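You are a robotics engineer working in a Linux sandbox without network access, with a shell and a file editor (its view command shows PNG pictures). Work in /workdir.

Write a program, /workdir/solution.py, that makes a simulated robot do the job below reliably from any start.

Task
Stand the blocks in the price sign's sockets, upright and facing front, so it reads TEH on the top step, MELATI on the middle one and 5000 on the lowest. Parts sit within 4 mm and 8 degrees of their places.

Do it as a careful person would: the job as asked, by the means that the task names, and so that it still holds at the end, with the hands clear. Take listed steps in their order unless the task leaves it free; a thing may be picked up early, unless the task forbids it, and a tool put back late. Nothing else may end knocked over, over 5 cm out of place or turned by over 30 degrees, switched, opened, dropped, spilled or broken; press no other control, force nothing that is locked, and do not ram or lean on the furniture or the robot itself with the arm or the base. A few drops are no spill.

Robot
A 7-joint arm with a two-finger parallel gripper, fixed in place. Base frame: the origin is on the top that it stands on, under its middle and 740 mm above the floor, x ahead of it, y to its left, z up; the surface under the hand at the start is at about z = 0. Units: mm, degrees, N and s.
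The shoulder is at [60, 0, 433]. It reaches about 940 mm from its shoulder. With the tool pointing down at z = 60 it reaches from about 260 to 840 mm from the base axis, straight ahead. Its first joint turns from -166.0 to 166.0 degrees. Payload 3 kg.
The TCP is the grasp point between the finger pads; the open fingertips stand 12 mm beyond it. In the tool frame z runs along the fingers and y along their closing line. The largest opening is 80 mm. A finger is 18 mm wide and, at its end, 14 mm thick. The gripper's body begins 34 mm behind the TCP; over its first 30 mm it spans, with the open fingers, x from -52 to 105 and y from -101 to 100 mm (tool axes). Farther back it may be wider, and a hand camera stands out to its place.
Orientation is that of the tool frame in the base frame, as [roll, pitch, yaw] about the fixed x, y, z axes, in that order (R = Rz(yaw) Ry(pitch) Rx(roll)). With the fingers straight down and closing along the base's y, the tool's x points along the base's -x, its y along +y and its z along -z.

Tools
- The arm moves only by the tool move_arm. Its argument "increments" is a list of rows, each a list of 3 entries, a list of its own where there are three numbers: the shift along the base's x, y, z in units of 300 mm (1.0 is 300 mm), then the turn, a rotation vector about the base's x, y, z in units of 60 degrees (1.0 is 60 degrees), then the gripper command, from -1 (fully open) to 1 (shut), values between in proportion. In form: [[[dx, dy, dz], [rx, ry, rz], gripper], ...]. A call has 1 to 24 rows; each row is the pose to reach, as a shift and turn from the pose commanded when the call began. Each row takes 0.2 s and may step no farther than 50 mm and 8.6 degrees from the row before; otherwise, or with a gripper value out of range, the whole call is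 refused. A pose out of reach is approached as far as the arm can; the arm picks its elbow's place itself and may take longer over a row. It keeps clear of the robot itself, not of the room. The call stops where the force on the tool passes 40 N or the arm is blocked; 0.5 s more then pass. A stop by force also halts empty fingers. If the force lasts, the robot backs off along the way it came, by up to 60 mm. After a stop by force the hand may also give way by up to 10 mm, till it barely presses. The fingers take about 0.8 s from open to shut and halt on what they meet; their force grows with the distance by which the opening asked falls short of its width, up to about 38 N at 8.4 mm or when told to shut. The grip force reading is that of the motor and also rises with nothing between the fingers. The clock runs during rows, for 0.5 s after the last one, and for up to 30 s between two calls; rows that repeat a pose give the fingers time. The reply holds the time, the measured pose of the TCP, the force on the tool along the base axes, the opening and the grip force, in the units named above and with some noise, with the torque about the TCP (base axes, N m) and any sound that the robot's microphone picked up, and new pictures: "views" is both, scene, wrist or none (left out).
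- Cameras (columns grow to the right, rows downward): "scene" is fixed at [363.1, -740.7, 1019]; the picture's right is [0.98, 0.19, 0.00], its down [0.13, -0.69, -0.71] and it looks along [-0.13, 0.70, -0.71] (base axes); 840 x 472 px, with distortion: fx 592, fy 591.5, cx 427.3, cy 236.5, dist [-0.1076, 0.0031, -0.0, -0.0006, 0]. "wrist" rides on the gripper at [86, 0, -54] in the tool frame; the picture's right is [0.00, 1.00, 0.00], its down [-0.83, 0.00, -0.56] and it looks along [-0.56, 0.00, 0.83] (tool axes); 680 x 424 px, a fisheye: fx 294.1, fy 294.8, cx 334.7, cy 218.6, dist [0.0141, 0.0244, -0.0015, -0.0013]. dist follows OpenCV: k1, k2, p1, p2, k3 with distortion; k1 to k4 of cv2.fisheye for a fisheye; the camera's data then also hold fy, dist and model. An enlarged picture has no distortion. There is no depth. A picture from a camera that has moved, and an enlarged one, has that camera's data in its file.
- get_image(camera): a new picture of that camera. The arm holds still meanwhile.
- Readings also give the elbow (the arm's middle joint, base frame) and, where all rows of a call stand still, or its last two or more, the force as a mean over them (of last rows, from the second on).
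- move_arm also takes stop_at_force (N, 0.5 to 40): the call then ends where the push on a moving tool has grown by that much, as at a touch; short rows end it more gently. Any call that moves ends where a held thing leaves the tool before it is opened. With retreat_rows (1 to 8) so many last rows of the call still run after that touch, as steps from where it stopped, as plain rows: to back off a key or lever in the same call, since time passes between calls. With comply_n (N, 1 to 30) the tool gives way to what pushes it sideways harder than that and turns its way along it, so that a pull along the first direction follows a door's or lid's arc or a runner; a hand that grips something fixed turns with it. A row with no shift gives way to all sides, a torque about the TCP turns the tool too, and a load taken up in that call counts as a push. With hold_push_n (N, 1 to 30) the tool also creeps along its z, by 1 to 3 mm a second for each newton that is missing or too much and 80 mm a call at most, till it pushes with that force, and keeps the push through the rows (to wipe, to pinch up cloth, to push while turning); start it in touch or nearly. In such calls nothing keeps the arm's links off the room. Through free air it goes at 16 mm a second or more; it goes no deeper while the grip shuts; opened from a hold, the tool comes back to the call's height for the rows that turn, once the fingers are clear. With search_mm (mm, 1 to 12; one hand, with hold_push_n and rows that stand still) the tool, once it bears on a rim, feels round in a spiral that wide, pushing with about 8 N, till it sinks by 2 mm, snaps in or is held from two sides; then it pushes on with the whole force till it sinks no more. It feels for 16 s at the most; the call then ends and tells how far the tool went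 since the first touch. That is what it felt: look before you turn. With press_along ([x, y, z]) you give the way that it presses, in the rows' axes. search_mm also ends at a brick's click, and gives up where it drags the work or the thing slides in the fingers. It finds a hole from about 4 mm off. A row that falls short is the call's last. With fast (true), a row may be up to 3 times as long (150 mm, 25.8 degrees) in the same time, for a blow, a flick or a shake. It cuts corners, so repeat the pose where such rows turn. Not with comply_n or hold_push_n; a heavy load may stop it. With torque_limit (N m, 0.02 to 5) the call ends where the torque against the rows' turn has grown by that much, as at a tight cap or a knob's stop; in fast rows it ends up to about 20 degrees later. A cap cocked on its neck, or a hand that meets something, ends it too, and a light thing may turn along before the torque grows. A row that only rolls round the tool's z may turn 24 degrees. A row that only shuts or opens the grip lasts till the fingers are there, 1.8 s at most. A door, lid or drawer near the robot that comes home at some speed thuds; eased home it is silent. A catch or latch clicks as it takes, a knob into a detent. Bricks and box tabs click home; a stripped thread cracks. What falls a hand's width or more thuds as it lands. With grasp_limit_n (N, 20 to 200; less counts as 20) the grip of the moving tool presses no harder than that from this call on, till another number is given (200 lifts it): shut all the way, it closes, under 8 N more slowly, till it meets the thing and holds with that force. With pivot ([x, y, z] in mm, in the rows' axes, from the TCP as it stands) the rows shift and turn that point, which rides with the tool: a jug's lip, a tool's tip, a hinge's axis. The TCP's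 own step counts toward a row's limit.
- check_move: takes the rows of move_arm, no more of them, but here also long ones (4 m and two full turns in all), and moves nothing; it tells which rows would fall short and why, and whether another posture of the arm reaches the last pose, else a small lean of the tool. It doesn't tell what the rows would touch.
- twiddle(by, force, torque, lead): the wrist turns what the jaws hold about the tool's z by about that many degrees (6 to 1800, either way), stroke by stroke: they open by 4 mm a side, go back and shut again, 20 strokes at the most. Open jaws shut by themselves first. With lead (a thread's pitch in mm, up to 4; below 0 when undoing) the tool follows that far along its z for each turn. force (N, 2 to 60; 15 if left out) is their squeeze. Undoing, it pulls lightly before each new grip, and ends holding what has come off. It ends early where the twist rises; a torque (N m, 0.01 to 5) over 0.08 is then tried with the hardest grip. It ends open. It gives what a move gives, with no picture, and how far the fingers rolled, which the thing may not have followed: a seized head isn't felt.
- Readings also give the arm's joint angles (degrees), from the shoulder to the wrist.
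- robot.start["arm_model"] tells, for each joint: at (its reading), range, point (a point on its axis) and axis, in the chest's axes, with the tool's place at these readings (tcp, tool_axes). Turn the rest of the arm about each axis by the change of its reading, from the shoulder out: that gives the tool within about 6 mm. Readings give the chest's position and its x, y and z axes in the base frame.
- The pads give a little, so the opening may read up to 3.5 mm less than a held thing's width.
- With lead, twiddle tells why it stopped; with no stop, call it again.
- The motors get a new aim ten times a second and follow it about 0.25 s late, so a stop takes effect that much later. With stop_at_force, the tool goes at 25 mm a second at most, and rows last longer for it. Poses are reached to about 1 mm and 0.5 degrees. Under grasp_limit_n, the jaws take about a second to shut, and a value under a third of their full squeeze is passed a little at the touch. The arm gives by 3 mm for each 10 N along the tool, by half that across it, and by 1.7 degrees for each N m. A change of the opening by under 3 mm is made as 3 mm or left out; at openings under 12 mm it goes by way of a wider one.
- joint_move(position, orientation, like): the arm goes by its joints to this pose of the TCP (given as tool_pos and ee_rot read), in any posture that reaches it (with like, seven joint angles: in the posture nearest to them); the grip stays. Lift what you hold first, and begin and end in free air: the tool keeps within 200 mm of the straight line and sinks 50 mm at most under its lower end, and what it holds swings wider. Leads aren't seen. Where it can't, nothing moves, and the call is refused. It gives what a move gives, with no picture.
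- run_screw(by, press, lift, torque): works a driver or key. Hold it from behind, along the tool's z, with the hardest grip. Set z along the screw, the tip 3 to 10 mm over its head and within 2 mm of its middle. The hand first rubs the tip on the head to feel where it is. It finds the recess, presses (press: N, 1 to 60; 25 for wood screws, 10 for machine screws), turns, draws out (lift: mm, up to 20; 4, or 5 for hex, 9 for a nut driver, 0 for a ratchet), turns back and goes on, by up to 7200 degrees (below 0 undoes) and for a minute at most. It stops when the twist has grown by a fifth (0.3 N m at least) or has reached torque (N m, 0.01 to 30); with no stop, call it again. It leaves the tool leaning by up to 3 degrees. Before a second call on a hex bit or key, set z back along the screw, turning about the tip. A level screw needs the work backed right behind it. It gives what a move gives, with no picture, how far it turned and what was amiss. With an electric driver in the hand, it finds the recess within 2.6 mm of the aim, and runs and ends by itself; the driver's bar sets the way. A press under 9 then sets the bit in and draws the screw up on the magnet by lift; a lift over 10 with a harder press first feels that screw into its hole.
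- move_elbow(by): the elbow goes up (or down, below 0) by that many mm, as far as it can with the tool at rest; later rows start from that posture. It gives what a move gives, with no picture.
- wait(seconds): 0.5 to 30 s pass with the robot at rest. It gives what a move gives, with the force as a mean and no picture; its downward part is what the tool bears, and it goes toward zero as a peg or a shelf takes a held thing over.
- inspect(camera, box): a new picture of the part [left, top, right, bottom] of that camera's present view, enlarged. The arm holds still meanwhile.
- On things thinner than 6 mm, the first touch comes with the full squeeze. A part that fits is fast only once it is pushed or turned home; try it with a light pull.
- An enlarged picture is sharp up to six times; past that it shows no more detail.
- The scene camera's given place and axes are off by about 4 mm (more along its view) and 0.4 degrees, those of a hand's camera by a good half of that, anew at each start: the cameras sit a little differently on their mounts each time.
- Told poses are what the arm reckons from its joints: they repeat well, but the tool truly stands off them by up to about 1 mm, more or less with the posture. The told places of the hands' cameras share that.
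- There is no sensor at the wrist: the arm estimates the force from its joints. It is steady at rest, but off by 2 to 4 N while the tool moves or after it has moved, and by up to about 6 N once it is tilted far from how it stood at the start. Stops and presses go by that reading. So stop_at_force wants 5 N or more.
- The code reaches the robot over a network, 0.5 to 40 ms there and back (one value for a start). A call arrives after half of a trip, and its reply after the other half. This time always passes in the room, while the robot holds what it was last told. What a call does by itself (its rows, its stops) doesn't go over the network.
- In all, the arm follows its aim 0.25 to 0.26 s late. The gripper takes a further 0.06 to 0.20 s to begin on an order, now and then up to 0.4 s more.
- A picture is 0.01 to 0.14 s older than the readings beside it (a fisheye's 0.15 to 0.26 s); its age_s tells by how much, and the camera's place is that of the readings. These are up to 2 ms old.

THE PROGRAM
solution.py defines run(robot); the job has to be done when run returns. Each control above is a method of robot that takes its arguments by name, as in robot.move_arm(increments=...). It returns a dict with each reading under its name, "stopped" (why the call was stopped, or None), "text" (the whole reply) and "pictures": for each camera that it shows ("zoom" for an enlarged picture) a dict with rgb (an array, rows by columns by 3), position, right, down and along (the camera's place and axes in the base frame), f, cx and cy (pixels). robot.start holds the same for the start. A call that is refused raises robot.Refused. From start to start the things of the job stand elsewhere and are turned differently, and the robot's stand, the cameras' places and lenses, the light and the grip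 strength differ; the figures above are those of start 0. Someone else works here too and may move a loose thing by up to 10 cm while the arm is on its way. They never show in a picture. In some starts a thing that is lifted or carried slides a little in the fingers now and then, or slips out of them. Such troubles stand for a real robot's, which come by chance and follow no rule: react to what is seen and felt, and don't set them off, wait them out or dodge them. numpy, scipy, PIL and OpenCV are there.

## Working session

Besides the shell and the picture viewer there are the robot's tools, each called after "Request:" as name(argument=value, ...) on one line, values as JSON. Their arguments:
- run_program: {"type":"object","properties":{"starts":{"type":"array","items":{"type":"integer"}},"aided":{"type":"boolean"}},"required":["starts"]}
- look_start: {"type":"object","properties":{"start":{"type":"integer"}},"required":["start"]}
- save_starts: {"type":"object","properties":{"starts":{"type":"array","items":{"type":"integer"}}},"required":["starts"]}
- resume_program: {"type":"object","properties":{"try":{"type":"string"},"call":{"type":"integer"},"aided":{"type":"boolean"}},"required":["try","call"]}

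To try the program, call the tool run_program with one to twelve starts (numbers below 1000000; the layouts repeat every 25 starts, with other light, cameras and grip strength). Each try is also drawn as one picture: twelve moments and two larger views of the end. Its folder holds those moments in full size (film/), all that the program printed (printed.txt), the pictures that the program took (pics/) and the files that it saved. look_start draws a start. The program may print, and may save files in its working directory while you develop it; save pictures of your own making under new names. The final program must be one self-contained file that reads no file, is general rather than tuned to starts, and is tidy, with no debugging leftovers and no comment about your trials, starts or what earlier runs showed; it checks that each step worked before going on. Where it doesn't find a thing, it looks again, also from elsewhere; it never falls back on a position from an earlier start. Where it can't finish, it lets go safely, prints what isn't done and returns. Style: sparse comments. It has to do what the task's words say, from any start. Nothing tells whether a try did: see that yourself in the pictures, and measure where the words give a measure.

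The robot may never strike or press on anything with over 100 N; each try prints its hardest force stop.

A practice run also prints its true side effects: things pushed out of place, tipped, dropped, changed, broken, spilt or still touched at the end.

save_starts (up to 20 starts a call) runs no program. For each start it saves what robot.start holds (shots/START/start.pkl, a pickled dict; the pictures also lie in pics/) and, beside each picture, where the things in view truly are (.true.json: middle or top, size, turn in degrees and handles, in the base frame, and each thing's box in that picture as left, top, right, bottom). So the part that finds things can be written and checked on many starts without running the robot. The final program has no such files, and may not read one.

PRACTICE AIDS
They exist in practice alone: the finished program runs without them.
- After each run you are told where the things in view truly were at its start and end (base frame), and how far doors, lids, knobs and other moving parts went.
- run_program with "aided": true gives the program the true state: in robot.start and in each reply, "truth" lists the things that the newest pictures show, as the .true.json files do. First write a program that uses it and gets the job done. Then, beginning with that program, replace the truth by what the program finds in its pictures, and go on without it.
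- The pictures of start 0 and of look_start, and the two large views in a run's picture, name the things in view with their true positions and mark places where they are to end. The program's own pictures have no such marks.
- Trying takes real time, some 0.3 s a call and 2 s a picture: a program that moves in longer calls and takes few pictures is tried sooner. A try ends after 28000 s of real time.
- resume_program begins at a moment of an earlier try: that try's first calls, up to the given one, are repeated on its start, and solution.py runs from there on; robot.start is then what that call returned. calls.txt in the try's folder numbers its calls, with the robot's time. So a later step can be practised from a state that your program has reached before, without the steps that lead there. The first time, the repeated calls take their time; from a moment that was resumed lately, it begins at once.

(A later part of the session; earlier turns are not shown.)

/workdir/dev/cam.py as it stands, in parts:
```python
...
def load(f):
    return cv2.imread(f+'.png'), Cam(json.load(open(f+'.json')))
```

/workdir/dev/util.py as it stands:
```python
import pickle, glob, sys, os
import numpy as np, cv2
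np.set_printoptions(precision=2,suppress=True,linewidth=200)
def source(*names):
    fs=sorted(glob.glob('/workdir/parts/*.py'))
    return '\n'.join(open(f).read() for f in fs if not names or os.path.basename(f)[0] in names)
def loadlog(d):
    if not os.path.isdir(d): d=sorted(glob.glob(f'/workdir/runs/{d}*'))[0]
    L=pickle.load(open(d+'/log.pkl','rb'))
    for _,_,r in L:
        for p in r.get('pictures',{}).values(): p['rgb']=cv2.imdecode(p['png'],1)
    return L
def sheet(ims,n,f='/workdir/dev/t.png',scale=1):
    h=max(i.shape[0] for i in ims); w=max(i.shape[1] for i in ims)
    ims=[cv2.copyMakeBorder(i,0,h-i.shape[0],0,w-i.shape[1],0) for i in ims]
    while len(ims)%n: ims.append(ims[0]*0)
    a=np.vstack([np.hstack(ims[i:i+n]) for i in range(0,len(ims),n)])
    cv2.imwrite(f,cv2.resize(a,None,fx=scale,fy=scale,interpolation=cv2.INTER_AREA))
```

```bash
cd /workdir; cut -c1-260 runs/018_start2/printed.txt | sed 's/STOPPED: stopped in row/STOP/; s/: the force on the tool changed by as much as was asked.*//' | head -170
```

```text
[0] survey t=0
[8]   look_at -> True [484.  58.  65.] eye [396. -29. 327.]
[10]   look_at -> True [484.  58.  65.] eye [360. 182. 296.]
[13]   look_at -> True [675. 255.  35.] eye [554. 379. 266.]
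[17]   look_at -> True [ 286. -143.   35.] eye [196. -53. 238.]
[21]   look_at -> True [ 335. -148.   31.] eye [ 487. -302.  221.]
[24]   look_at -> True [ 335. -147.   33.] eye [253.  26. 249.]
[27]   look_at -> True [ 335. -148.   33.] eye [336.  -5. 224.]
[30]   look_at -> True [ 193. -173.   33.] eye [  73. -139.  235.]
[33]   look_at -> True [ 193. -173.   33.] eye [  90. -200.  301.]
[36]   look_at -> True [ 193. -173.   32.] eye [ -28. -148.  300.]
[37]   survey -> stand [486.3  58.5   0. ] y-134.8 up[-0.0, -0.0, 1.0] tight [] reseat [1.35, 1.51, 1.43, -0.1, 0.03, -0.03] trays ['[674.7 255.   -0. ] y-141.8 up[0.0, -0.0, 1.0]', '[ 286.5 -143.5    0. ] y46.5 up[-0.0, -0.0, 1.0]'] clutter [(array([864., 476
      I 0.98 [ 335.3 -147.9   32.8] y-135.7 up[-0.01, 0.0, 1.0] k=None
      0 0.94 [674.6 207.2  31. ] y-140.9 up[-0.0, 0.0, 1.0] k=None
      H 0.94 [ 375.4 -105.7   32.6] y-133.6 up[-0.0, 0.01, 1.0] k=None
      T 0.94 [628.9 171.4  31. ] y-140.8 up[-0.0, -0.0, 1.0] k=None
      L 0.95 [714.1 345.6  31. ] y-140.4 up[-0.0, 0.0, 1.0] k=None
      M 0.87 [721.4 241.9  31. ] y-141.7 up[-0.0, 0.0, 1.0] k=None
      E 0.92 [622.3 273.8  31. ] y-141.5 up[-0.0, 0.0, 1.0] k=None
      0 0.93 [668.2 309.6  31. ] y-141.3 up[-0.0, 0.0, 1.0] k=None
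      5 0.93 [766.9 278.4  31. ] y-140.9 up[-0.0, 0.0, 1.0] k=None
      0 0.94 [ 193.2 -174.1   32.1] y-134.7 up[0.03, 0.0, 1.0] k=None
      E 0.93 [ 255.  -232.7   33. ] y-133.3 up[-0.0, 0.0, 1.0] k=None
      A 0.88 [ 233.8 -132.2   32.6] y-132.7 up[0.0, 0.01, 1.0] k=None
      T 0.94 [273.7 -89.7  32.4] y-132.0 up[0.01, 0.02, 1.0] k=None
[37] pick t=71 5 [767. 278.  31.] cost 38 y [ 0.  0. 21.] tilt 0 play 16 q [ 22.  54.  -1.  69.   1.  57. -18.] rest None
[41]   refit 5 True [-1.4  0.5  0.   0.   0.  -0.8] ev [0.97, 0.94, 0.94]
[46]   held moved [ 0.3  0.9  1.9  0.   0.  -0. ] ev [0.96, 1.0, 0.94]
[46]   stand True [ 0.4 -0.3  0.1] ev [0.92, 0.9, 0.93]
[48]   held moved [-1.  -1.1  0.8 -0.   0.  -0. ] ev [0.94, 1.0, 0.91]
[48]   stand True [-0.4  0.3 -0.1] ev [0.7, 0.85, 0.46]
[50] let_go block off [ 0.4 -0.2  2.1  0.1 -0.1 -0.1] force [-4.1, -1.0, 12.1] press False
Looking again: the hand was held back on its way up.
[52] survey t=107
[62]   look_at -> True [487.  59.  65.] eye [400. -26. 327.]
[64]   look_at -> True [487.  59.  65.] eye [365. 182. 296.]
[67]   look_at -> True [675. 254.  35.] eye [554. 377. 266.]
[71]   look_at -> True [ 287. -143.   35.] eye [197. -53. 237.]
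[76]   look_at -> True [ 335. -148.   31.] eye [ 488. -302.  221.]
[79]   look_at -> True [ 335. -148.   32.] eye [252.  25. 248.]
[82]   look_at -> True [ 335. -148.   32.] eye [308. -29. 294.]
[85]   look_at -> True [ 375. -106.   32.] eye [243. 118. 265.]
[89]   look_at -> True [ 193. -173.   32.] eye [  73. -139.  234.]
[94]   look_at -> True [ 194. -173.   32.] eye [  91. -200.  300.]
[97]   look_at -> True [ 193. -174.   31.] eye [ -28. -148.  298.]
[98]   survey -> stand [486.3  58.2  -0. ] y-134.8 up[0.0, -0.0, 1.0] tight [] reseat [1.39, 1.43, 1.84, -0.1, -0.04, -0.0] trays ['[674.8 254.1  -0. ] y-141.8 up[0.0, 0.0, 1.0]', '[ 286.7 -143.1   -0. ] y46.2 up[-0.0, -0.0, 1.0]'] clutter [(array([868., 477.]
      5 0.91 [486.2 140.1  42.3] y-134.2 up[0.01, -0.02, 1.0] k=0
      I 0.95 [ 335.3 -148.    32.3] y-134.9 up[-0.01, 0.02, 1.0] k=None
      0 0.94 [675.  206.5  31. ] y-141.1 up[-0.0, 0.0, 1.0] k=None
      H 0.93 [ 375.  -105.6   32.5] y-134.1 up[-0.0, 0.01, 1.0] k=None
      T 0.94 [629.1 170.7  31. ] y-141.0 up[-0.0, -0.0, 1.0] k=None
      L 0.95 [714.5 345.2  31. ] y-140.4 up[-0.0, 0.0, 1.0] k=None
      M 0.85 [721.2 241.8  32.7] y-141.6 up[-0.05, 0.05, 1.0] k=None
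      E 0.92 [622.4 273.5  31. ] y-141.6 up[-0.0, 0.0, 1.0] k=None
      0 0.93 [668.3 309.3  31. ] y-140.7 up[-0.0, 0.0, 1.0] k=None
      0 0.94 [ 193.7 -174.3   31. ] y-134.4 up[0.0, -0.0, 1.0] k=None
      E 0.93 [ 255.  -232.2   32.2] y-133.7 up[-0.0, 0.02, 1.0] k=None
      A 0.88 [ 233.6 -131.9   31. ] y-131.9 up[0.0, 0.0, 1.0] k=None
      T 0.96 [273.5 -89.2  31. ] y-133.9 up[0.0, 0.0, 1.0] k=None
[98] pick t=188 0 [675. 206.  31.] cost 32 y [ 0.  0. 21.] tilt 0 play 16 q [ 20.  35.  -1. 105.   1.  41. -21.] rest None
[102]   refit 0 True [-0.1  0.4  0.  -0.   0.  -0.1] ev [0.98, 0.95, 0.95]
[107]   held moved [  0.1   0.2  -0.5 -38.4  38.4  -0. ] ev [0.91, 0.84, 0.89]
[107]   stand True [0.3 0.1 0.1] ev [0.92, 0.89, 0.93]
[110]   held moved [-0.1  0.3 -0.9  0.  -0.   0. ] ev [0.89, 0.78, 0.89]
   [111] move_arm t=221.0 STOP 7
Looking again: the block met something on its way to the table.
[111] survey t=221
[120]   look_at -> True [487.  59.  65.] eye [400. -25. 327.]
[122]   look_at -> True [487.  59.  65.] eye [366. 182. 296.]
[125]   look_at -> True [676. 253.  35.] eye [591. 404. 266.]
[128]   look_at -> True [ 285. -141.   35.] eye [240. -94. 317.]
[131]   look_at -> True [486. 141.  41.] eye [638. -14. 231.]
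[135]   look_at -> True [486. 141.  41.] eye [333. 296. 231.]
[140]   look_at -> True [ 335. -148.   31.] eye [ 488. -303.  221.]
   REFUSED joint_move it found no way there; nothing moved
   REFUSED joint_move it found no way there; nothing moved
[147]   look_at -> True [ 335. -147.   32.] eye [214. -23. 262.]
   REFUSED joint_move it found no way there; nothing moved
   REFUSED joint_move it found no way there; nothing moved
[154]   look_at -> True [ 193. -173.   32.] eye [  87. -172.  300.]
[157]   look_at -> True [ 193. -173.   32.] eye [ -27. -147.  299.]
[158]   survey -> stand [485.8  58.4   0. ] y-135.0 up[0.0, -0.0, 1.0] tight [] reseat [1.65, 0.93, 1.34, -0.13, -0.0, 0.0] trays ['[675.7 253.1  -0. ] y-142.4 up[0.0, 0.0, 1.0]', '[ 284.6 -141.2   -0. ] y46.0 up[-0.0, -0.0, 1.0]'] clutter [(array([869., 480.]
      5 0.93 [486.  140.8  42. ] y-135.0 up[0.02, -0.02, 1.0] k=0
      I 0.96 [ 334.6 -146.9   32.1] y-135.8 up[0.02, -0.02, 1.0] k=None
      H 0.94 [ 374.8 -105.1   32.1] y-133.8 up[0.01, 0.01, 1.0] k=None
      T 0.95 [629.1 171.6  32.4] y-141.4 up[0.0, -0.01, 1.0] k=None
      L 0.95 [714.3 345.6  31. ] y-140.7 up[-0.0, 0.0, 1.0] k=None
      M 0.88 [721.9 241.4  31. ] y-139.7 up[-0.0, 0.0, 1.0] k=None
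      E 0.93 [622.6 273.2  31. ] y-142.0 up[0.0, 0.0, 1.0] k=None
      0 0.93 [668.9 309.4  31. ] y-138.5 up[-0.0, 0.0, 1.0] k=None
      0 0.94 [ 193.1 -173.8   32.3] y-133.9 up[0.03, 0.03, 1.0] k=None
      T 0.94 [273.6 -88.3  31. ] y-132.7 up[0.0, 0.0, 1.0] k=None
      A 0.89 [ 233.8 -132.    32.7] y-134.0 up[0.02, 0.01, 1.0] k=None
      E 0.92 [ 255.4 -232.7   31.9] y-133.9 up[-0.01, 0.04, 1.0] k=None
[161]   held moved [-0.8 -0.5  1.5 -0.  -0.   0. ] ev [0.9, 0.82, 0.9]
   [162] move_arm t=313.4 STOP 7
Looking again: the block met something on its way to the table.
[162] survey t=313
[171]   look_at -> True [486.  59.  65.] eye [399. -26. 326.]
[173]   look_at -> True [486.  59.  65.] eye [365. 182. 296.]
[176]   look_at -> True [674. 254.  35.] eye [553. 377. 265.]
[179]   look_at -> True [ 286. -143.   35.] eye [242. -96. 316.]
[182]   look_at -> True [486. 140.  42.] eye [638. -15. 231.]
[186]   look_at -> True [486. 140.  42.] eye [333. 295. 232.]
[191]   look_at -> True [ 334. -149.   31.] eye [ 487. -304.  221.]
   REFUSED joint_move it found no way there; nothing moved
   REFUSED joint_move it found no way there; nothing moved
[198]   look_at -> True [ 334. -147.   32.] eye [213. -24. 262.]
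   REFUSED joint_move it found no way there; nothing moved
   REFUSED joint_move it found no way there; nothing moved
[205]   look_at -> True [720. 243.  31.] eye [719.  26. 220.]
[209]   look_at -> True [720. 244.  31.] eye [664. 454. 220.]
[212]   look_at -> True [720. 244.  31.] eye [721. 453. 310.]
[216]   look_at -> True [ 193. -173.   31.] eye [  74. -168.  293.]
[219]   look_at -> True [ 193. -173.   31.] eye [ -28. -147.  298.]
[220]   survey -> stand [486.1  58.2   0. ] y-134.8 up[0.0, -0.0, 1.0] tight [] reseat [1.23, 1.09, 1.78, -0.11, -0.03, 0.0] trays ['[674.5 254.2  -0. ] y-141.9 up[0.0, 0.0, 1.0]', '[ 286.4 -142.9   -0. ] y46.2 up[-0.0, -0.0, 1.0]'] clutter [(array([868., 479.
      5 0.94 [485.7 140.2  42.4] y-134.5 up[0.02, -0.01, 1.0] k=0
      I 0.96 [ 335.1 -147.6   31. ] y-135.1 up[0.0, -0.0, 1.0] k=None
      H 0.94 [ 374.5 -105.6   32.1] y-133.5 up[0.02, -0.0, 1.0] k=None
      T 0.95 [629. 171.  31.] y-140.9 up[-0.0, -0.0, 1.0] k=None
      L 0.96 [714.1 345.5  31. ] y-140.5 up[-0.0, 0.0, 1.0] k=None
      E 0.93 [622.4 273.7  31. ] y-141.2 up[-0.0, 0.0, 1.0] k=None
      0 0.95 [668.2 309.5  31. ] y-141.1 up[-0.0, 0.0, 1.0] k=None
      None 0.76 [720.7 243.   31. ] y-168.2 up[0.0, 0.0, 1.0] k=None
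      0 0.93 [ 193.2 -173.5   31. ] y-133.1 up[0.0, -0.0, 1.0] k=None
      A 0.88 [ 233.8 -131.8   31. ] y-133.5 up[0.0, 0.0, 1.0] k=None
      T 0.94 [273.3 -88.6  31. ] y-133.4 up[-0.0, 0.0, 1.0] k=None
      E 0.93 [ 255.3 -232.2   32.2] y-133.5 up[-0.0, 0.02, 1.0] k=None
[223]   held moved [-0.3 -0.2 -0.4 -0.  -0.   0. ] ev [0.97, 0.95, 0.99]
   [224] move_arm t=424.9 STOP 7
Looking again: the block met something on its way to the table.
[224] survey t=425
[233]   look_at -> True [486.  59.  65.] eye [399. -26. 327.]
[235]   look_at -> True [486.  59.  65.] eye [365. 182. 296.]
[238]   look_at -> True [674. 254.  35.] eye [552. 378. 265.]
[241]   look_at -> True [ 287. -143.   35.] eye [242. -97. 316.]
[244]   look_at -> True [486. 140.  42.] eye [638. -14. 231.]
[248]   look_at -> True [486. 140.  42.] eye [333. 294. 232.]
   REFUSED joint_move it found no way there; nothing moved
[254]   look_at -> True [ 334. -149.   31.] eye [ 487. -304.  220.]
   REFUSED joint_move it found no way there; nothing moved
   REFUSED joint_move it found no way there; nothing moved
[261]   look_at -> True [ 335. -147.   31.] eye [213. -24. 262.]
   REFUSED joint_move it found no way there; nothing moved
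[267]   look_at -> True [720. 244.  31.] eye [774.  34. 220.]
[271]   look_at -> True [720. 244.  31.] eye [684. 432. 247.]
[275]   look_at -> True [720. 243.  31.] eye [753. 360. 292.]
[279]   look_at -> True [ 193. -173.   31.] eye [  73. -168.  293.]
[282]   look_at -> True [ 193. -173.   31.] eye [ -29. -147.  298.]
[283]   survey -> stand [485.9  58.4   0. ] y-134.7 up[-0.0, -0.0, 1.0] tight [] reseat [1.01, 1.06, 1.69, -0.1, 0.02, -0.02] trays ['[674.1 254.5  -0. ] y-141.8 up[0.0, 0.0, 1.0]', '[ 286.5 -143.    -0. ] y46.3 up[-0.0, -0.0, 1.0]'] clutter [(array([869., 483
      5 0.93 [485.6 140.2  42.1] y-133.9 up[0.02, -0.02, 1.0] k=0
      I 0.96 [ 334.6 -147.5   31. ] y-135.1 up[0.0, -0.0, 1.0] k=None
      H 0.95 [ 374.6 -105.5   31. ] y-133.3 up[0.0, -0.0, 1.0] k=None
      T 0.95 [628.8 171.1  31. ] y-140.8 up[0.0, -0.0, 1.0] k=None
      L 0.95 [713.7 345.4  31. ] y-140.6 up[-0.0, 0.0, 1.0] k=None
      E 0.94 [622.1 273.7  31. ] y-140.8 up[-0.0, 0.0, 1.0] k=None
      0 0.93 [667.8 309.5  31. ] y-141.4 up[-0.0, 0.0, 1.0] k=None
      None 0.76 [720.  243.7  31. ] y-173.4 up[-0.0, -0.0, 1.0] k=None
      0 0.93 [ 193.1 -173.5   31. ] y-133.1 up[0.0, -0.0, 1.0] k=None
      A 0.88 [ 233.3 -131.6   31. ] y-133.5 up[0.0, 0.0, 1.0] k=None
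      T 0.96 [273.2 -88.8  31. ] y-132.2 up[0.0, -0.0, 1.0] k=None
      E 0.93 [ 255.  -232.4   31. ] y-132.8 up[-0.0, 0.0, 1.0] k=None
[286]   held moved [-0.6 -0.5  0.2 -0.  -0.   0. ] ev [0.96, 0.93, 0.99]
   [287] move_arm t=540.7 STOP 7
Looking again: the block met something on its way to the table.
[287] survey t=541
[296]   look_at -> True [486.  59.  65.] eye [400. -26. 326.]
[298]   look_at -> True [486.  59.  65.] eye [365. 182. 296.]
[301]   look_at -> True [674. 254.  35.] eye [553. 377. 265.]
[304]   look_at -> True [ 287. -143.   35.] eye [242. -97. 316.]
```

View /workdir/runs/018_start2/film.png

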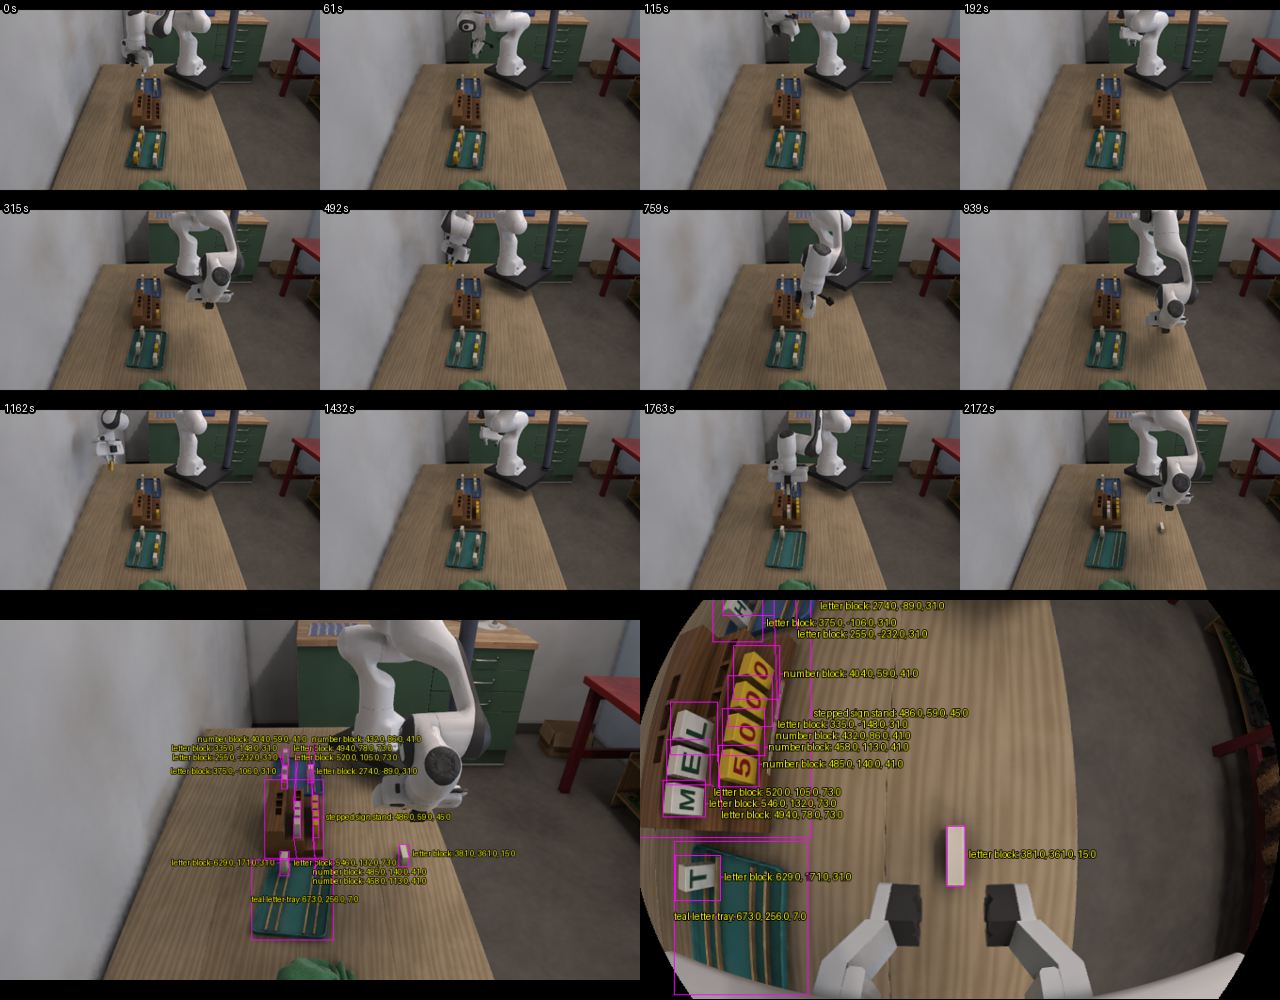

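```bash
cd /workdir; cut -c1-200 runs/018_start2/printed.txt | sed 's/STOPPED: stopped in row/STOP/; s/: the force on the tool changed by as much as was asked.*//' | grep -v -e '^      ' -e look_at -e REFUSED -e 'survey' | tail -n +22 | head -150; grep -c REFUSED runs/018_start2/printed.txt; sed -n 1,3p runs/018_start2/calls.txt | cut -c1-200; ls runs/018_start2/pics | head -50 | tr '\n' ' '
```

```text
[286]   held moved [-0.6 -0.5  0.2 -0.  -0.   0. ] ev [0.96, 0.93, 0.99]
   [287] move_arm t=540.7 STOP 7
Looking again: the block met something on its way to the table.
[347]   held moved [ 0.  -0.   0.2  0.   0.   0. ] ev [0.95, 0.92, 0.99]
   [348] move_arm t=646.1 STOP 7
Looking again: the block met something on its way to the table.
[397]   held moved [-0.5 -0.3  0.4 -0.  -0.  -0. ] ev [0.94, 0.91, 0.91]
   [398] move_arm t=735.2 STOP 7
Looking again: the block met something on its way to the table.
[458]   held moved [-0.7 -0.5  0.2 -0.  -0.   0. ] ev [0.96, 0.93, 0.99]
   [459] move_arm t=843.6 STOP 7
Looking again: the block met something on its way to the table.
[511]   held moved [-0.8 -0.8  0.8  0.   0.   0. ] ev [0.97, 0.97, 0.99]
   [512] move_arm t=939.2 STOP 7
Looking again: the block met something on its way to the table.
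[563]   held moved [-0.5 -0.4  0.7  0.  -0.   0. ] ev [0.96, 0.94, 0.98]
   [564] move_arm t=1028.8 STOP 7
Looking again: the block met something on its way to the table.
[615]   held moved [-0.3 -0.3  0.5  0.   0.   0. ] ev [0.98, 0.97, 1.0]
   [616] move_arm t=1117.2 STOP 7
Looking again: the block met something on its way to the table.
[665]   held moved [-0.5 -0.7  0.2  0.   0.   0. ] ev [0.97, 0.97, 0.99]
   [666] move_arm t=1209.9 STOP 7
Looking again: the block met something on its way to the table.
[717]   held moved [-0.4 -0.4 -0.3  2.6 -2.6  0. ] ev [0.98, 0.99, 1.0]
[721]   held moved [ 0.1  4.5 -0.3 31.  -0.   0. ] ev [0.88, 0.82, 0.5]
[724]   held moved [-2.5 -2.5  2.7  4.2 -4.2  0. ] ev [0.97, 0.93, 0.93]
[724]   stand True [ 0.4 -0.3  0.1] ev [0.94, 0.92, 0.94]
[726]   held moved [-0.9 -1.   0.8 -0.   0.   0. ] ev [0.96, 0.93, 0.88]
[726]   stand True [-0.2 -0.4  0. ] ev [0.94, 0.92, 0.95]
[728]   held moved [-0.5 -0.4  0.5  0.   0.  -0. ] ev [0.92, 0.91, 0.83]
[728]   stand True [0.1 0.  0.5] ev [0.52, 0.77, 0.36]
[730] let_go block off [ 0.3  0.4  5.   0.1  0.  -0.1] force [1.1, 0.6, 2.4] press True
   [735] move_arm t=1319.6 STOP 4
[737]   refit 0 True [ 0.1  1.1  0.8 -0.3  0.5  0.1] ev [0.97, 0.93, 0.95]
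[737] pick t=1322 0 [668. 309.  31.] cost 31 y [ 0.  0. 21.] tilt 0 play 16 q [ 28.  40.  -2.  96.   1.  45. -12.] rest None
[740]   refit 0 True [-0.  -0.1  0.   0.   0.   0.5] ev [0.96, 0.89, 0.92]
[745]   held moved [ 1.1  0.8  1.4 -0.  -0.   0. ] ev [0.82, 1.0, 0.89]
[745]   stand True [ 0.1 -0.2 -0.5] ev [0.96, 0.89, 0.93]
[747]   held moved [-2.  -1.6  0.8  0.  -0.  -0. ] ev [0.94, 1.0, 0.92]
[747]   stand True [-0.2  0.3 -0.1] ev [0.74, 0.84, 0.47]
[749] let_go block off [-0.  -0.2  1.6  0.1  0.1 -0.1] force [-2.9, -1.9, 10.8] press False
Looking again: the hand was held back on its way up.
[796] pick t=1433 0 [ 194. -174.   31.] cost 120 x [ 0.   6.5 21. ] tilt 30 play 16 q [ -52.   -7.    1.  167.   -4.   50. -183.] rest [380. 360.  27.] y-45.0 up[0.0, 0.0, 1.0]
[799]   refit 0 True [-0.5  0.9  0.  -0.  -0.   0. ] ev [1.0, 0.99, 0.99]
[805]   held moved [ 0.1  0.1  1.2  0.   0.  -0. ] ev [1.0, 0.99, 1.0]
[806] let_go block off [-0.2 -0.3  1.1 -0.1  0.1 -0.1] force [-3.3, -4.8, 10.4] press False
[809]   refit 0 True [ 0.4  1.1 -0.  -0.   0.   0.1] ev [1.0, 1.0, 0.99]
[810] pick t=1472 0 [380. 361.  27.] cost 34 y [ 0.  0. 21.] tilt 0 play 16 q [ 49.  14.  -1. 141.   0.  26. -87.] rest None
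[813]   refit 0 True [-1.3  0.3  0.   0.  -0.  -0.6] ev [0.88, 1.0, 0.9]
[819]   held moved [-0.7 -0.1 -0.2  0.  -0.   0. ] ev [0.91, 1.0, 0.91]
[819]   stand True [ 0.7  0.3 -0.1] ev [0.81, 0.92, 0.92]
[821]   held moved [-0.6 -0.7 -0.1  0.  -0.   0. ] ev [0.92, 1.0, 0.88]
[821]   stand True [-0.3 -0.3  0.1] ev [0.64, 0.83, 0.49]
[823] let_go block off [ 0.1 -0.1  0.8 -0.1  0.1 -0. ] force [-1.5, -1.1, 8.9] press False
[826]   refit 0 True [ 0.6  0.2  0.4  0.5  0.1 -0.6] ev [0.94, 0.79, 0.87]
[826] pick t=1504 M [721. 242.  31.] cost 14 y [ 0.  0. 15.] tilt 0 play 16 q [ 21.  44.  -1.  89.   1.  47. -18.] rest None
[829]   refit M True [-0.7  1.1  0.   0.   0.   0.3] ev [0.99, 1.0, 0.98]
[835]   held moved [-0.5 -0.1  1.8 -0.   0.  -0. ] ev [0.92, 0.92, 0.97]
[835]   stand True [-0.2  0.1  0.1] ev [0.96, 0.93, 0.95]
[837]   held moved [-0.6 -0.4  0.5 -0.   0.   0. ] ev [0.88, 0.92, 0.67]
[837]   stand True [ 1.1 -0.1  0.1] ev [0.88, 0.84, 0.92]
   [839] move_arm t=1530.2 STOP 5
[840] let_go block off [-3.4 -0.4  1.2  0.4 -0.2  0.1] force [-2.2, -1.5, 7.8] press False
Looking again: the hand was held back on its way up.
[886] pick t=1628 E [622. 274.  31.] cost 12 y [ 0.  0. 15.] tilt 0 play 16 q [ 25.  32.   1. 110.  -1.  38. -12.] rest None
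[889]   refit E True [-0.6 -0.4 -0.   0.  -0.   0.1] ev [0.99, 1.0, 0.97]
[895]   held moved [-0.3  0.4  3.8 -0.   0.  -0. ] ev [0.91, 0.93, 0.96]
[895]   stand True [-0.  -0.2  0. ] ev [0.93, 0.89, 0.93]
[897]   held moved [-0.4 -0.5 -0.1 -0.   0.   0. ] ev [0.64, 0.9, 0.87]
[897]   stand True [0.2 0.1 0.1] ev [0.93, 0.89, 0.93]
[899]   held moved [ 0.1 -0.   0.3 -0.   0.   0. ] ev [0.97, 0.93, 0.95]
[899]   stand True [ 0.4 -0.3 -0.5] ev [0.8, 0.8, 0.91]
   [901] move_arm t=1656.8 STOP 5
[902] let_go block off [-3.2 -0.1  1.8 -0.1 -0.9  0.3] force [3.6, -6.6, 6.6] press False
Looking again: the hand was held back on its way up.
[942] pick t=1742 L [714. 346.  31.] cost 20 y [ 0.  0. 15.] tilt 0 play 16 q [ 28.  50.  -1.  77.   1.  53. -12.] rest None
[945]   refit L True [-1.   0.2  0.   0.   0.  -0.6] ev [0.99, 1.0, 0.97]
[950]   held moved [-1.3 -0.3  1.6 -0.   0.  -0. ] ev [0.65, 0.95, 0.87]
[950]   stand True [ 0.2  0.2 -0. ] ev [0.91, 0.88, 0.92]
[952]   held moved [-0.  -0.2  0.2  0.   0.  -0. ] ev [0.94, 0.94, 0.93]
[952]   stand True [ 0.5 -0.5 -0.2] ev [0.81, 0.85, 0.92]
   [954] move_arm t=1770.1 STOP 5
   [955] move_arm t=1773.1 STOP 2: it sank and bears again, or is held from two sides; the commanded pose is now the measured one []
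[955] let_go block off [-0.6 -0.   2.1 -0.1 -0.4  0.2] force [-0.2, -0.7, 0.7] press False
[958]   refit L True [-0.1  0.4  1.2  0.6 -0.1 -0. ] ev [0.98, 0.96, 0.97]
[958] pick t=1777 A [ 234. -131.   31.] cost 98 y [-6.  0. 15.] tilt 10 play 16 q [-38.   7.  23. 158. 149. -23. -33.] rest None
[961]   refit A True [-0.6 -0.8 -0.   0.  -0.  -0.9] ev [0.99, 1.0, 0.98]
[971]   held moved [ 0.5 -0.   1.8  0.   0.  -0. ] ev [0.97, 0.92, 0.98]
[971]   stand True [ 0.1 -0.   0.1] ev [0.92, 0.92, 0.95]
[973]   held moved [  8.1   8.3   1.8  21.9 -21.6   0. ] ev [0.78, 0.79, 0.79]
[973]   stand True [ 0.6 -0.6  0.3] ev [0.65, 0.61, 0.81]
[977]   held moved [-0.  -6.6  1.5  9.4 -0.  -0. ] ev [0.74, 0.66, 0.67]
[981]   held moved [ 0.1 -1.6 -3.4 -0.   0.   0. ] ev [0.9, 0.94, 0.94]
[983]   held moved [-0.  -0.3  0.2 -0.  -0.   0. ] ev [0.9, 0.93, 0.95]
   [984] move_arm t=1828.5 STOP 7
Looking again: the block met something on its way to the table.
[1025]   held moved [-0.  -0.  -0.3  0.  -0.   0. ] ev [0.93, 0.91, 0.92]
   [1026] move_arm t=1898.3 STOP 7
Looking again: the block met something on its way to the table.
[1057]   held moved [-0.4 -0.5  0.1  0.   0.   0. ] ev [0.98, 0.97, 0.99]
   [1058] move_arm t=1956.0 STOP 7
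Looking again: the block met something on its way to the table.
[1089]   held moved [-0.9 -1.   0.3  0.   0.  -0. ] ev [0.97, 0.97, 0.99]
   [1090] move_arm t=2014.9 STOP 7
Looking again: the block met something on its way to the table.
[1128]   held moved [ 0.2  0.1  0.4  0.   0.  -0. ] ev [0.97, 0.96, 0.98]
   [1129] move_arm t=2087.1 STOP 7
Looking again: the block met something on its way to the table.
[1165]   held moved [-0.6 -0.5  0.3 -0.  -0.  -0. ] ev [0.97, 0.96, 0.99]
   [1166] move_arm t=2158.9 STOP 7
Looking again: the block met something on its way to the table.
   [1169] move_arm t=2168.4 STOP 7
Not done: A of MELATI, T of MELATI, I of MELATI, T of TEH, E of TEH, H of TEH.
real 4333 s, cpu 358 s
56
1 2.2 s joint_move
2 3.0 s move_arm
3 5.4 s joint_move
000_scene.json 000_scene.png 000_wrist.json 000_wrist.png 002_wrist.json 002_wrist.png 005_wrist.json 005_wrist.png 007_wrist.json 007_wrist.png 010_wrist.json 010_wrist.png 012_wrist.json 012_wrist.png 014_zoom.json 014_zoom.png 016_wrist.json 016_wrist.png 018_zoom.json 018_zoom.png 022_wrist.json 022_wrist.png 023_zoom.json 023_zoom.png 027_wrist.json 027_wrist.png 028_zoom.json 028_zoom.png 031_wrist.json 031_wrist.png 032_zoom.json 032_zoom.png 034_wrist.json 034_wrist.png 035_zoom.json 035_zoom.png 038_wrist.json 038_wrist.png 039_zoom.json 039_zoom.png 042_wrist.json 042_wrist.png 043_zoom.json 043_zoom.png 045_wrist.json 045_wrist.png 046_zoom.json 046_zoom.png 052_wrist.json 052_wrist.png 
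```

```bash
cd /workdir/dev; cat > show.py <<'E'
# show.py RUN n1 n2 ... : sheet of the pictures of these calls (LOG numbering counts refusals)
from util import *
d=sorted(glob.glob(f'/workdir/runs/{sys.argv[1]}*'))[0]
fs=sorted(glob.glob(d+'/pics/*.png')); ims=[]
for n in sys.argv[2:]:
    f=min((f for f in fs if 'scene' not in f),key=lambda f:abs(int(os.path.basename(f).split('_')[0])-int(n))); im=cv2.imread(f); cv2.putText(im,os.path.basename(f),(5,20),0,.6,(0,0,255),2); ims.append(im)
sheet(ims,min(len(ims),2) if len(ims)<5 else 3)
E
python3 - <<'E'
import pickle
L=pickle.load(open('/workdir/runs/018_start2/log.pkl','rb'))
for i,(n,kw,r) in enumerate(L[:113]):
    if 37<=i<=53 or i>98: print(i,n,len(kw.get('increments',[])),{k:v for k,v in kw.items() if k not in('increments','like','position','orientation')},r.get('t'),r.get('tool_pos'),r.get('ee_rot'),r.get('grip_width'),r.get('wrist_force'),r.get('stopped'))
print(L[52][2]['text'])
import cv2,numpy as np,sys
from util import sheet
sheet([cv2.imdecode(L[i][2]['pictures']['wrist']['png'],1)[...,::-1].copy() for i in (46,48,107,110)],2)
E
```

```text
37 inspect 0 {'camera': 'wrist', 'box': [324, 50, 537, 307]} None None None None None None
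38 move_arm 1 {} 74.8 [-10.8, -203.2, 218.8] [160.1, -24.0, 90.1] 31.7 [3.2, 0.1, 0.1] None
39 joint_move 0 {} 78.2 [469.9, -91.6, 276.9] [178.3, -7.3, -173.7] 31.7 [-0.1, -3.5, -0.5] None
40 joint_move 0 {} 81.3 [766.4, 278.7, 202.8] [179.9, 0.0, -141.0] 31.7 [0.5, -1.3, 0.4] None
41 move_arm 1 {'views': 'wrist'} 82.0 [766.4, 278.5, 203.0] [179.9, 0.0, -141.0] 31.7 [0.5, -1.1, 0.2] None
42 move_arm 7 {'stop_at_force': 9.0} 88.6 [765.9, 278.5, 52.3] [179.9, 0.1, -141.5] 31.7 [1.0, 0.2, 2.3] None
43 move_arm 1 {} 89.6 [765.8, 278.5, 51.9] [179.9, 0.1, -141.5] 16.0 [0.9, 0.8, 2.2] None
44 move_arm 7 {} 91.5 [765.5, 278.5, 202.0] [179.9, 0.0, -141.5] 16.0 [1.0, -0.2, -0.5] None
45 joint_move 0 {} 94.5 [484.8, 139.9, 203.8] [180.0, -0.2, -134.9] 16.0 [1.5, 0.8, 0.4] None
46 move_arm 1 {'views': 'wrist'} 95.2 [485.0, 140.1, 203.7] [180.0, -0.2, -135.0] 16.0 [1.4, 0.7, 0.5] None
47 move_arm 5 {'stop_at_force': 9.0} 100.5 [485.6, 138.8, 84.0] [180.0, 0.2, -134.9] 16.0 [0.4, -0.1, 2.2] None
48 move_arm 1 {'views': 'wrist'} 101.2 [485.5, 138.8, 84.1] [180.0, 0.2, -134.9] 16.0 [0.3, -0.1, 2.1] None
49 move_arm 1 {'stop_at_force': 9.0} 102.2 [485.3, 140.1, 75.6] [180.0, 0.2, -134.9] 16.0 [0.2, -0.6, 2.4] None
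50 move_arm 5 {'stop_at_force': 18.0} 103.7 [486.4, 139.8, 61.7] [180.0, 0.3, -134.9] 16.0 [-4.1, -1.0, 12.1] None
51 move_arm 1 {} 105.6 [486.4, 139.8, 61.7] [-180.0, 0.2, -135.0] 23.9 [-0.5, 0.7, 1.8] None
52 move_arm 6 {} 107.4 [485.6, 139.9, 200.3] [-180.0, 0.2, -134.9] 23.9 [0.4, 1.3, -0.6] None
53 move_arm 1 {} 108.1 [485.8, 140.0, 203.0] [-180.0, 0.2, -134.9] 23.9 [0.6, 1.1, -0.8] None
99 move_arm 1 {} 192.1 [-10.7, -203.3, 217.4] [160.1, -24.1, 89.9] 31.9 [3.1, -1.8, -0.7] None
100 joint_move 0 {} 194.9 [339.0, -314.1, 235.6] [173.4, -13.2, 152.5] 31.9 [-0.9, -1.2, -1.6] None
101 joint_move 0 {} 197.2 [674.5, 207.4, 202.9] [179.9, -0.2, -141.1] 31.9 [-0.5, -1.6, 0.4] None
102 move_arm 1 {'views': 'wrist'} 197.9 [675.1, 206.5, 202.9] [179.9, -0.1, -141.2] 31.9 [-0.3, -0.9, 0.8] None
103 move_arm 7 {'stop_at_force': 9.0} 204.6 [675.1, 206.6, 51.3] [179.9, -0.2, -141.1] 31.9 [0.9, -1.8, 1.4] None
104 move_arm 1 {} 205.5 [675.4, 206.8, 52.7] [179.9, -0.1, -141.1] 15.3 [0.7, -1.4, 1.8] None
105 move_arm 7 {} 207.4 [674.6, 206.8, 202.9] [179.9, -0.2, -141.1] 15.3 [0.2, 0.4, -0.5] None
106 joint_move 0 {} 209.6 [458.0, 112.2, 201.8] [180.0, -0.3, -135.0] 15.3 [1.6, -0.8, 1.2] None
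107 move_arm 1 {'views': 'wrist'} 210.3 [458.4, 112.3, 201.8] [180.0, -0.3, -135.0] 15.3 [1.7, -0.9, 1.5] None
108 joint_move 0 {} 211.8 [454.0, 186.5, 223.1] [178.3, -8.5, -122.4] 15.3 [-0.8, -2.3, -0.5] None
109 joint_move 0 {} 213.6 [379.8, 372.2, 186.8] [-180.0, -35.8, -90.1] 15.3 [-0.7, -3.1, 3.8] None
110 move_arm 1 {'views': 'wrist'} 214.3 [380.0, 372.0, 186.9] [-180.0, -35.7, -90.1] 15.3 [-0.4, -3.1, 4.0] None
111 move_arm 7 {'stop_at_force': 9.0} 221.0 [380.5, 371.8, 46.3] [180.0, -35.7, -90.2] 15.5 [-1.0, -1.5, 3.0] stopped in row 7: the force on the tool changed by as much as was asked; the commanded pose now lies on the row's line, as far along as the tool got
112 move_arm 6 {} 222.7 [380.4, 371.0, 188.3] [180.0, -35.7, -90.2] 15.3 [-0.7, -1.6, 1.2] None
t: 107.4
tool_pos: [485.6, 139.9, 200.3]
ee_rot: [-180.0, 0.2, -134.9]
wrist_force: [0.4, 1.3, -0.6]
wrist_torque: [-0.21, -0.05, 0.1]
grip_width: 23.9
grasp_force: 0.1
joint angles: [16.6, 9.9, 1.5, 147.5, -0.4, 22.3, -26.6]
elbow: [188.9, 41.0, 730.1]
joints allow a turn about the tool's z of: [190.0, -220.0]
chest position: [0.1, 0.1, 433.2]
chest axes: [[1.0, 0.0, 0.0], [0.0, 1.0, 0.0], [0.0, 0.0, 1.0]]
```

View /workdir/dev/t.png

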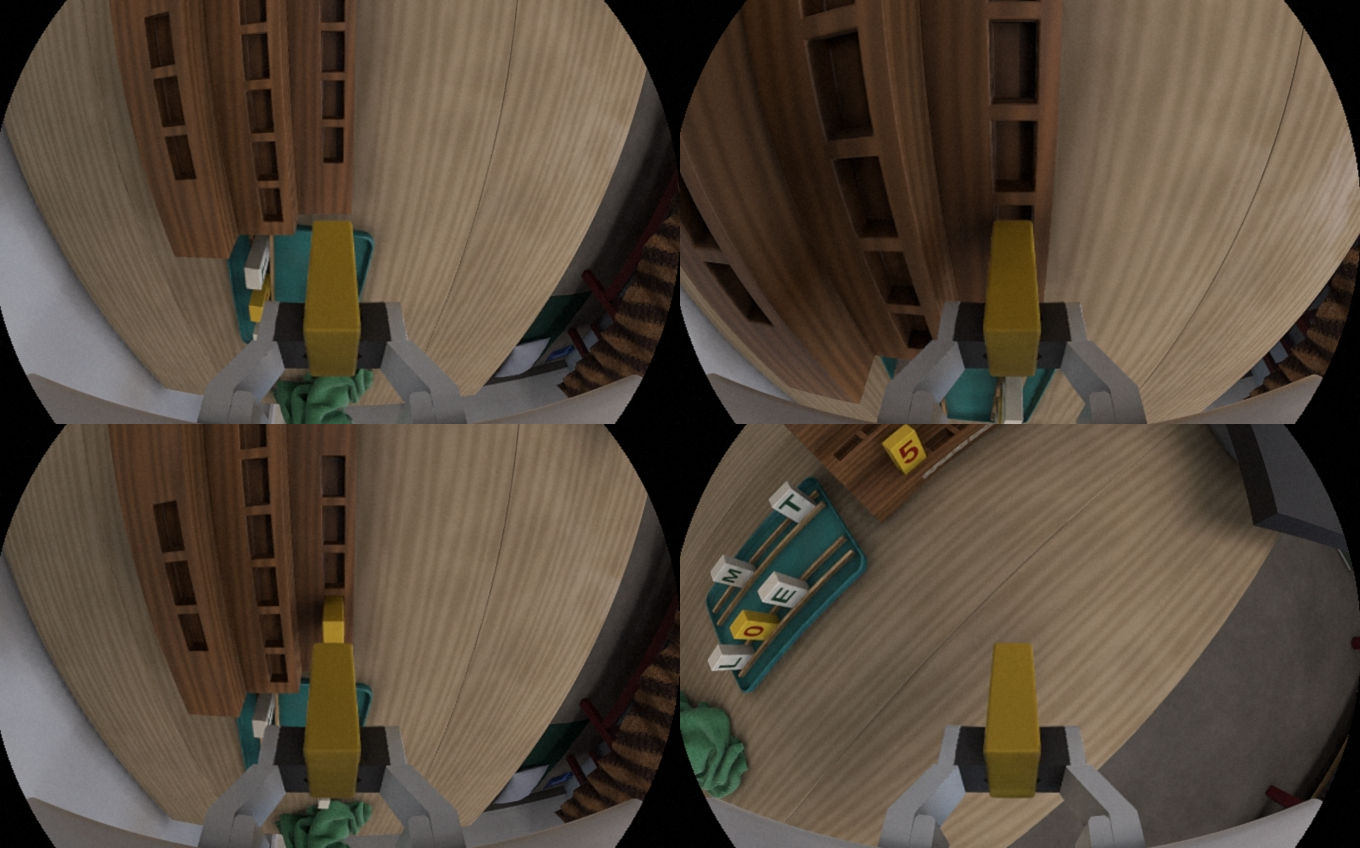

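```bash
cd /workdir/dev; cat > h1.py <<'E'
from util import *
L=pickle.load(open(sorted(glob.glob(f'/workdir/runs/{sys.argv[1]}*'))[0]+'/log.pkl','rb'))
ims=[]; last=None; grip=0
for i,(n,kw,r) in enumerate(L):
    if 'grip_width' in r:
        w=r['grip_width']
        held=r['grasp_force']>15
        if held and not last: grip=i; ims.append(np.zeros((260,6,3),np.uint8))
        last=held
        if held and 'wrist' in r.get('pictures',{}):
            im=cv2.imdecode(r['pictures']['wrist']['png'],1)[...,::-1][164:424,324:344].copy()
            ims.append(im)
a=np.hstack(ims); print(a.shape); n=(a.shape[1]+899)//900
sheet([cv2.resize(a[:,i*900:(i+1)*900],None,fx=2,fy=1.5,interpolation=cv2.INTER_CUBIC) for i in range(n)][-3:],1)
E
python3 h1.py 018; python3 - <<'E'
import pickle
L=pickle.load(open('/workdir/runs/018_start2/log.pkl','rb'))
for i,(n,kw,r) in enumerate(L):
    if n=='move_arm' and kw.get('stop_at_force')==18:
        for j in range(i-3,i+3):
            n,kw,r=L[j]; print(j,len(kw['increments']),[round(300*x,1) for x in kw['increments'][-1][0]],kw.get('stop_at_force'),r['tool_pos'],r['ee_rot'],r['grip_width'],r['wrist_force'],bool(r['stopped']))
        print()
E
```

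```text
(260, 5060, 3)
47 5 [0.1, -1.2, -118.9] 9.0 [485.6, 138.8, 84.0] [180.0, 0.2, -134.9] 16.0 [0.4, -0.1, 2.2] False
48 1 [0.0, 0.0, 0.0] None [485.5, 138.8, 84.1] [180.0, 0.2, -134.9] 16.0 [0.3, -0.1, 2.1] False
49 1 [0.7, 1.4, -8.8] 9.0 [485.3, 140.1, 75.6] [180.0, 0.2, -134.9] 16.0 [0.2, -0.6, 2.4] False
50 5 [0.0, 0.0, -17.5] 18.0 [486.4, 139.8, 61.7] [180.0, 0.3, -134.9] 16.0 [-4.1, -1.0, 12.1] False
51 1 [0.0, 0.0, 0.0] None [486.4, 139.8, 61.7] [-180.0, 0.2, -135.0] 23.9 [-0.5, 0.7, 1.8] False
52 6 [0.0, 0.0, 141.6] None [485.6, 139.9, 200.3] [-180.0, 0.2, -134.9] 23.9 [0.4, 1.3, -0.6] False

688 5 [0.6, 0.6, -117.8] 9.0 [459.4, 113.5, 86.8] [179.9, 13.5, -134.7] 15.3 [0.6, 0.3, 2.0] False
689 1 [0.0, 0.0, 0.0] None [459.5, 113.3, 87.1] [179.9, 13.5, -134.7] 15.3 [0.6, -0.2, 1.9] False
690 1 [0.1, 0.2, -8.5] 9.0 [459.8, 113.9, 78.7] [179.9, 13.5, -134.2] 15.3 [0.5, -0.6, 2.4] False
691 3 [0.0, 0.0, -11.0] 18.0 [460.8, 114.0, 67.8] [179.9, 13.6, -134.3] 15.3 [1.1, 0.6, 2.4] False
692 1 [0.0, 0.0, 0.0] None [460.0, 113.2, 67.3] [179.9, 13.6, -134.3] 24.4 [0.8, 0.1, 2.1] False
693 2 [0.0, 0.0, 27.0] None [460.5, 113.5, 94.5] [179.9, 13.6, -134.3] 24.4 [0.1, -1.2, -1.1] False

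707 5 [-0.7, -0.5, -118.4] 9.0 [431.1, 84.2, 85.0] [179.8, -0.2, -134.9] 16.0 [0.4, -1.1, 2.5] False
708 1 [0.0, 0.0, 0.0] None [431.0, 84.2, 85.2] [179.8, -0.2, -134.9] 16.0 [0.6, -1.1, 2.2] False
709 1 [1.9, 2.0, -8.8] 9.0 [433.0, 86.1, 76.5] [179.8, -0.2, -134.9] 16.0 [0.4, -2.3, 2.2] False
710 5 [0.0, 0.0, -17.5] 18.0 [432.9, 85.8, 62.0] [179.8, -0.1, -134.9] 16.0 [-2.9, -1.9, 10.8] False
711 1 [0.0, 0.0, 0.0] None [433.0, 85.8, 62.1] [179.8, -0.2, -134.9] 23.9 [-0.2, -1.2, 1.4] False
712 6 [0.0, 0.0, 141.6] None [431.8, 86.2, 200.3] [179.8, -0.2, -134.8] 23.9 [1.1, -0.9, -0.7] False

781 5 [1.4, 0.5, -116.8] 9.0 [406.1, 59.2, 85.6] [-180.0, -0.2, -134.9] 15.5 [0.4, -2.3, 1.9] False
782 1 [0.0, 0.0, 0.0] None [405.9, 59.1, 85.5] [-180.0, -0.1, -134.9] 15.5 [0.4, -2.4, 2.2] False
783 1 [0.2, 0.2, -7.9] 9.0 [406.3, 59.7, 77.5] [-180.0, -0.2, -134.9] 15.5 [0.3, -2.4, 1.9] False
784 5 [0.0, 0.0, -17.5] 18.0 [406.5, 59.3, 62.6] [-180.0, -0.1, -134.9] 15.5 [-1.5, -1.1, 8.9] False
785 1 [0.0, 0.0, 0.0] None [406.5, 59.4, 62.6] [-180.0, -0.1, -134.9] 23.5 [1.1, -0.9, 1.3] False
786 6 [0.0, 0.0, 142.2] None [405.3, 59.5, 202.3] [179.9, -0.1, -134.9] 23.5 [1.2, 0.4, -0.4] False

797 4 [0.2, 0.3, -86.8] 9.0 [548.4, 131.7, 110.4] [180.0, -0.4, -134.8] 16.0 [0.9, -1.5, 2.0] False
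798 1 [0.0, 0.0, 0.0] None [548.5, 131.9, 110.6] [180.0, -0.3, -134.8] 16.0 [0.8, -1.5, 1.9] False
799 1 [1.5, 0.4, -8.5] 9.0 [549.3, 132.3, 101.5] [180.0, -0.3, -134.8] 16.0 [0.3, -1.5, 2.5] False
800 5 [0.0, 0.0, -17.5] 18.0 [549.4, 132.0, 96.5] [180.0, -0.3, -134.8] 16.0 [-0.3, -1.2, 1.2] True
801 2 [0.0, 0.0, 0.0] None [546.4, 131.8, 87.0] [179.9, 0.3, -134.5] 16.0 [-2.2, -1.5, 7.8] False
802 1 [0.0, 0.0, 0.0] None [546.2, 131.9, 86.9] [179.7, 0.3, -134.5] 23.9 [-1.7, -1.7, -0.1] False

859 4 [0.5, 0.7, -84.9] 9.0 [520.3, 104.6, 108.9] [-179.9, -0.3, -134.8] 16.0 [-1.5, -1.5, 1.7] False
860 1 [0.0, 0.0, 0.0] None [520.1, 104.6, 109.0] [-179.9, -0.4, -134.8] 16.0 [-1.4, -1.8, 1.9] False
861 1 [0.8, -0.6, -8.3] 9.0 [521.7, 104.2, 101.1] [-179.9, -0.3, -134.7] 16.0 [-1.5, -1.3, 1.3] False
862 5 [0.0, 0.0, -17.5] 18.0 [520.7, 104.3, 95.0] [-180.0, -0.3, -134.5] 16.0 [-0.7, -1.1, 0.6] True
863 2 [0.0, 0.0, 0.0] None [517.7, 104.1, 86.5] [-179.3, 0.4, -134.7] 16.0 [3.6, -6.6, 6.6] False
864 1 [0.0, 0.0, 0.0] None [517.8, 104.2, 86.4] [-179.3, 0.4, -134.7] 23.9 [-1.4, -1.3, 0.8] False

912 4 [1.6, 0.5, -86.6] 9.0 [493.6, 78.3, 110.7] [-179.9, -0.1, -134.6] 16.0 [-0.8, -0.1, 1.1] False
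913 1 [0.0, 0.0, 0.0] None [493.6, 78.3, 110.5] [-179.9, -0.1, -134.6] 16.0 [-0.8, 0.1, 1.1] False
914 1 [0.6, -0.3, -8.2] 9.0 [494.2, 78.0, 101.9] [-179.9, -0.1, -134.6] 16.0 [-1.2, -0.5, 1.9] False
915 5 [0.0, 0.0, -17.5] 18.0 [494.1, 77.7, 96.6] [-179.9, -0.1, -134.6] 16.0 [-1.2, -0.8, 2.5] True
916 2 [0.0, 0.0, 0.0] None [493.9, 77.9, 88.2] [-179.7, 0.0, -134.5] 16.0 [-0.2, -0.7, 0.7] True
917 1 [0.0, 0.0, 0.0] None [493.9, 77.9, 88.2] [-179.7, 0.0, -134.6] 23.9 [0.0, -0.8, 0.7] False
```

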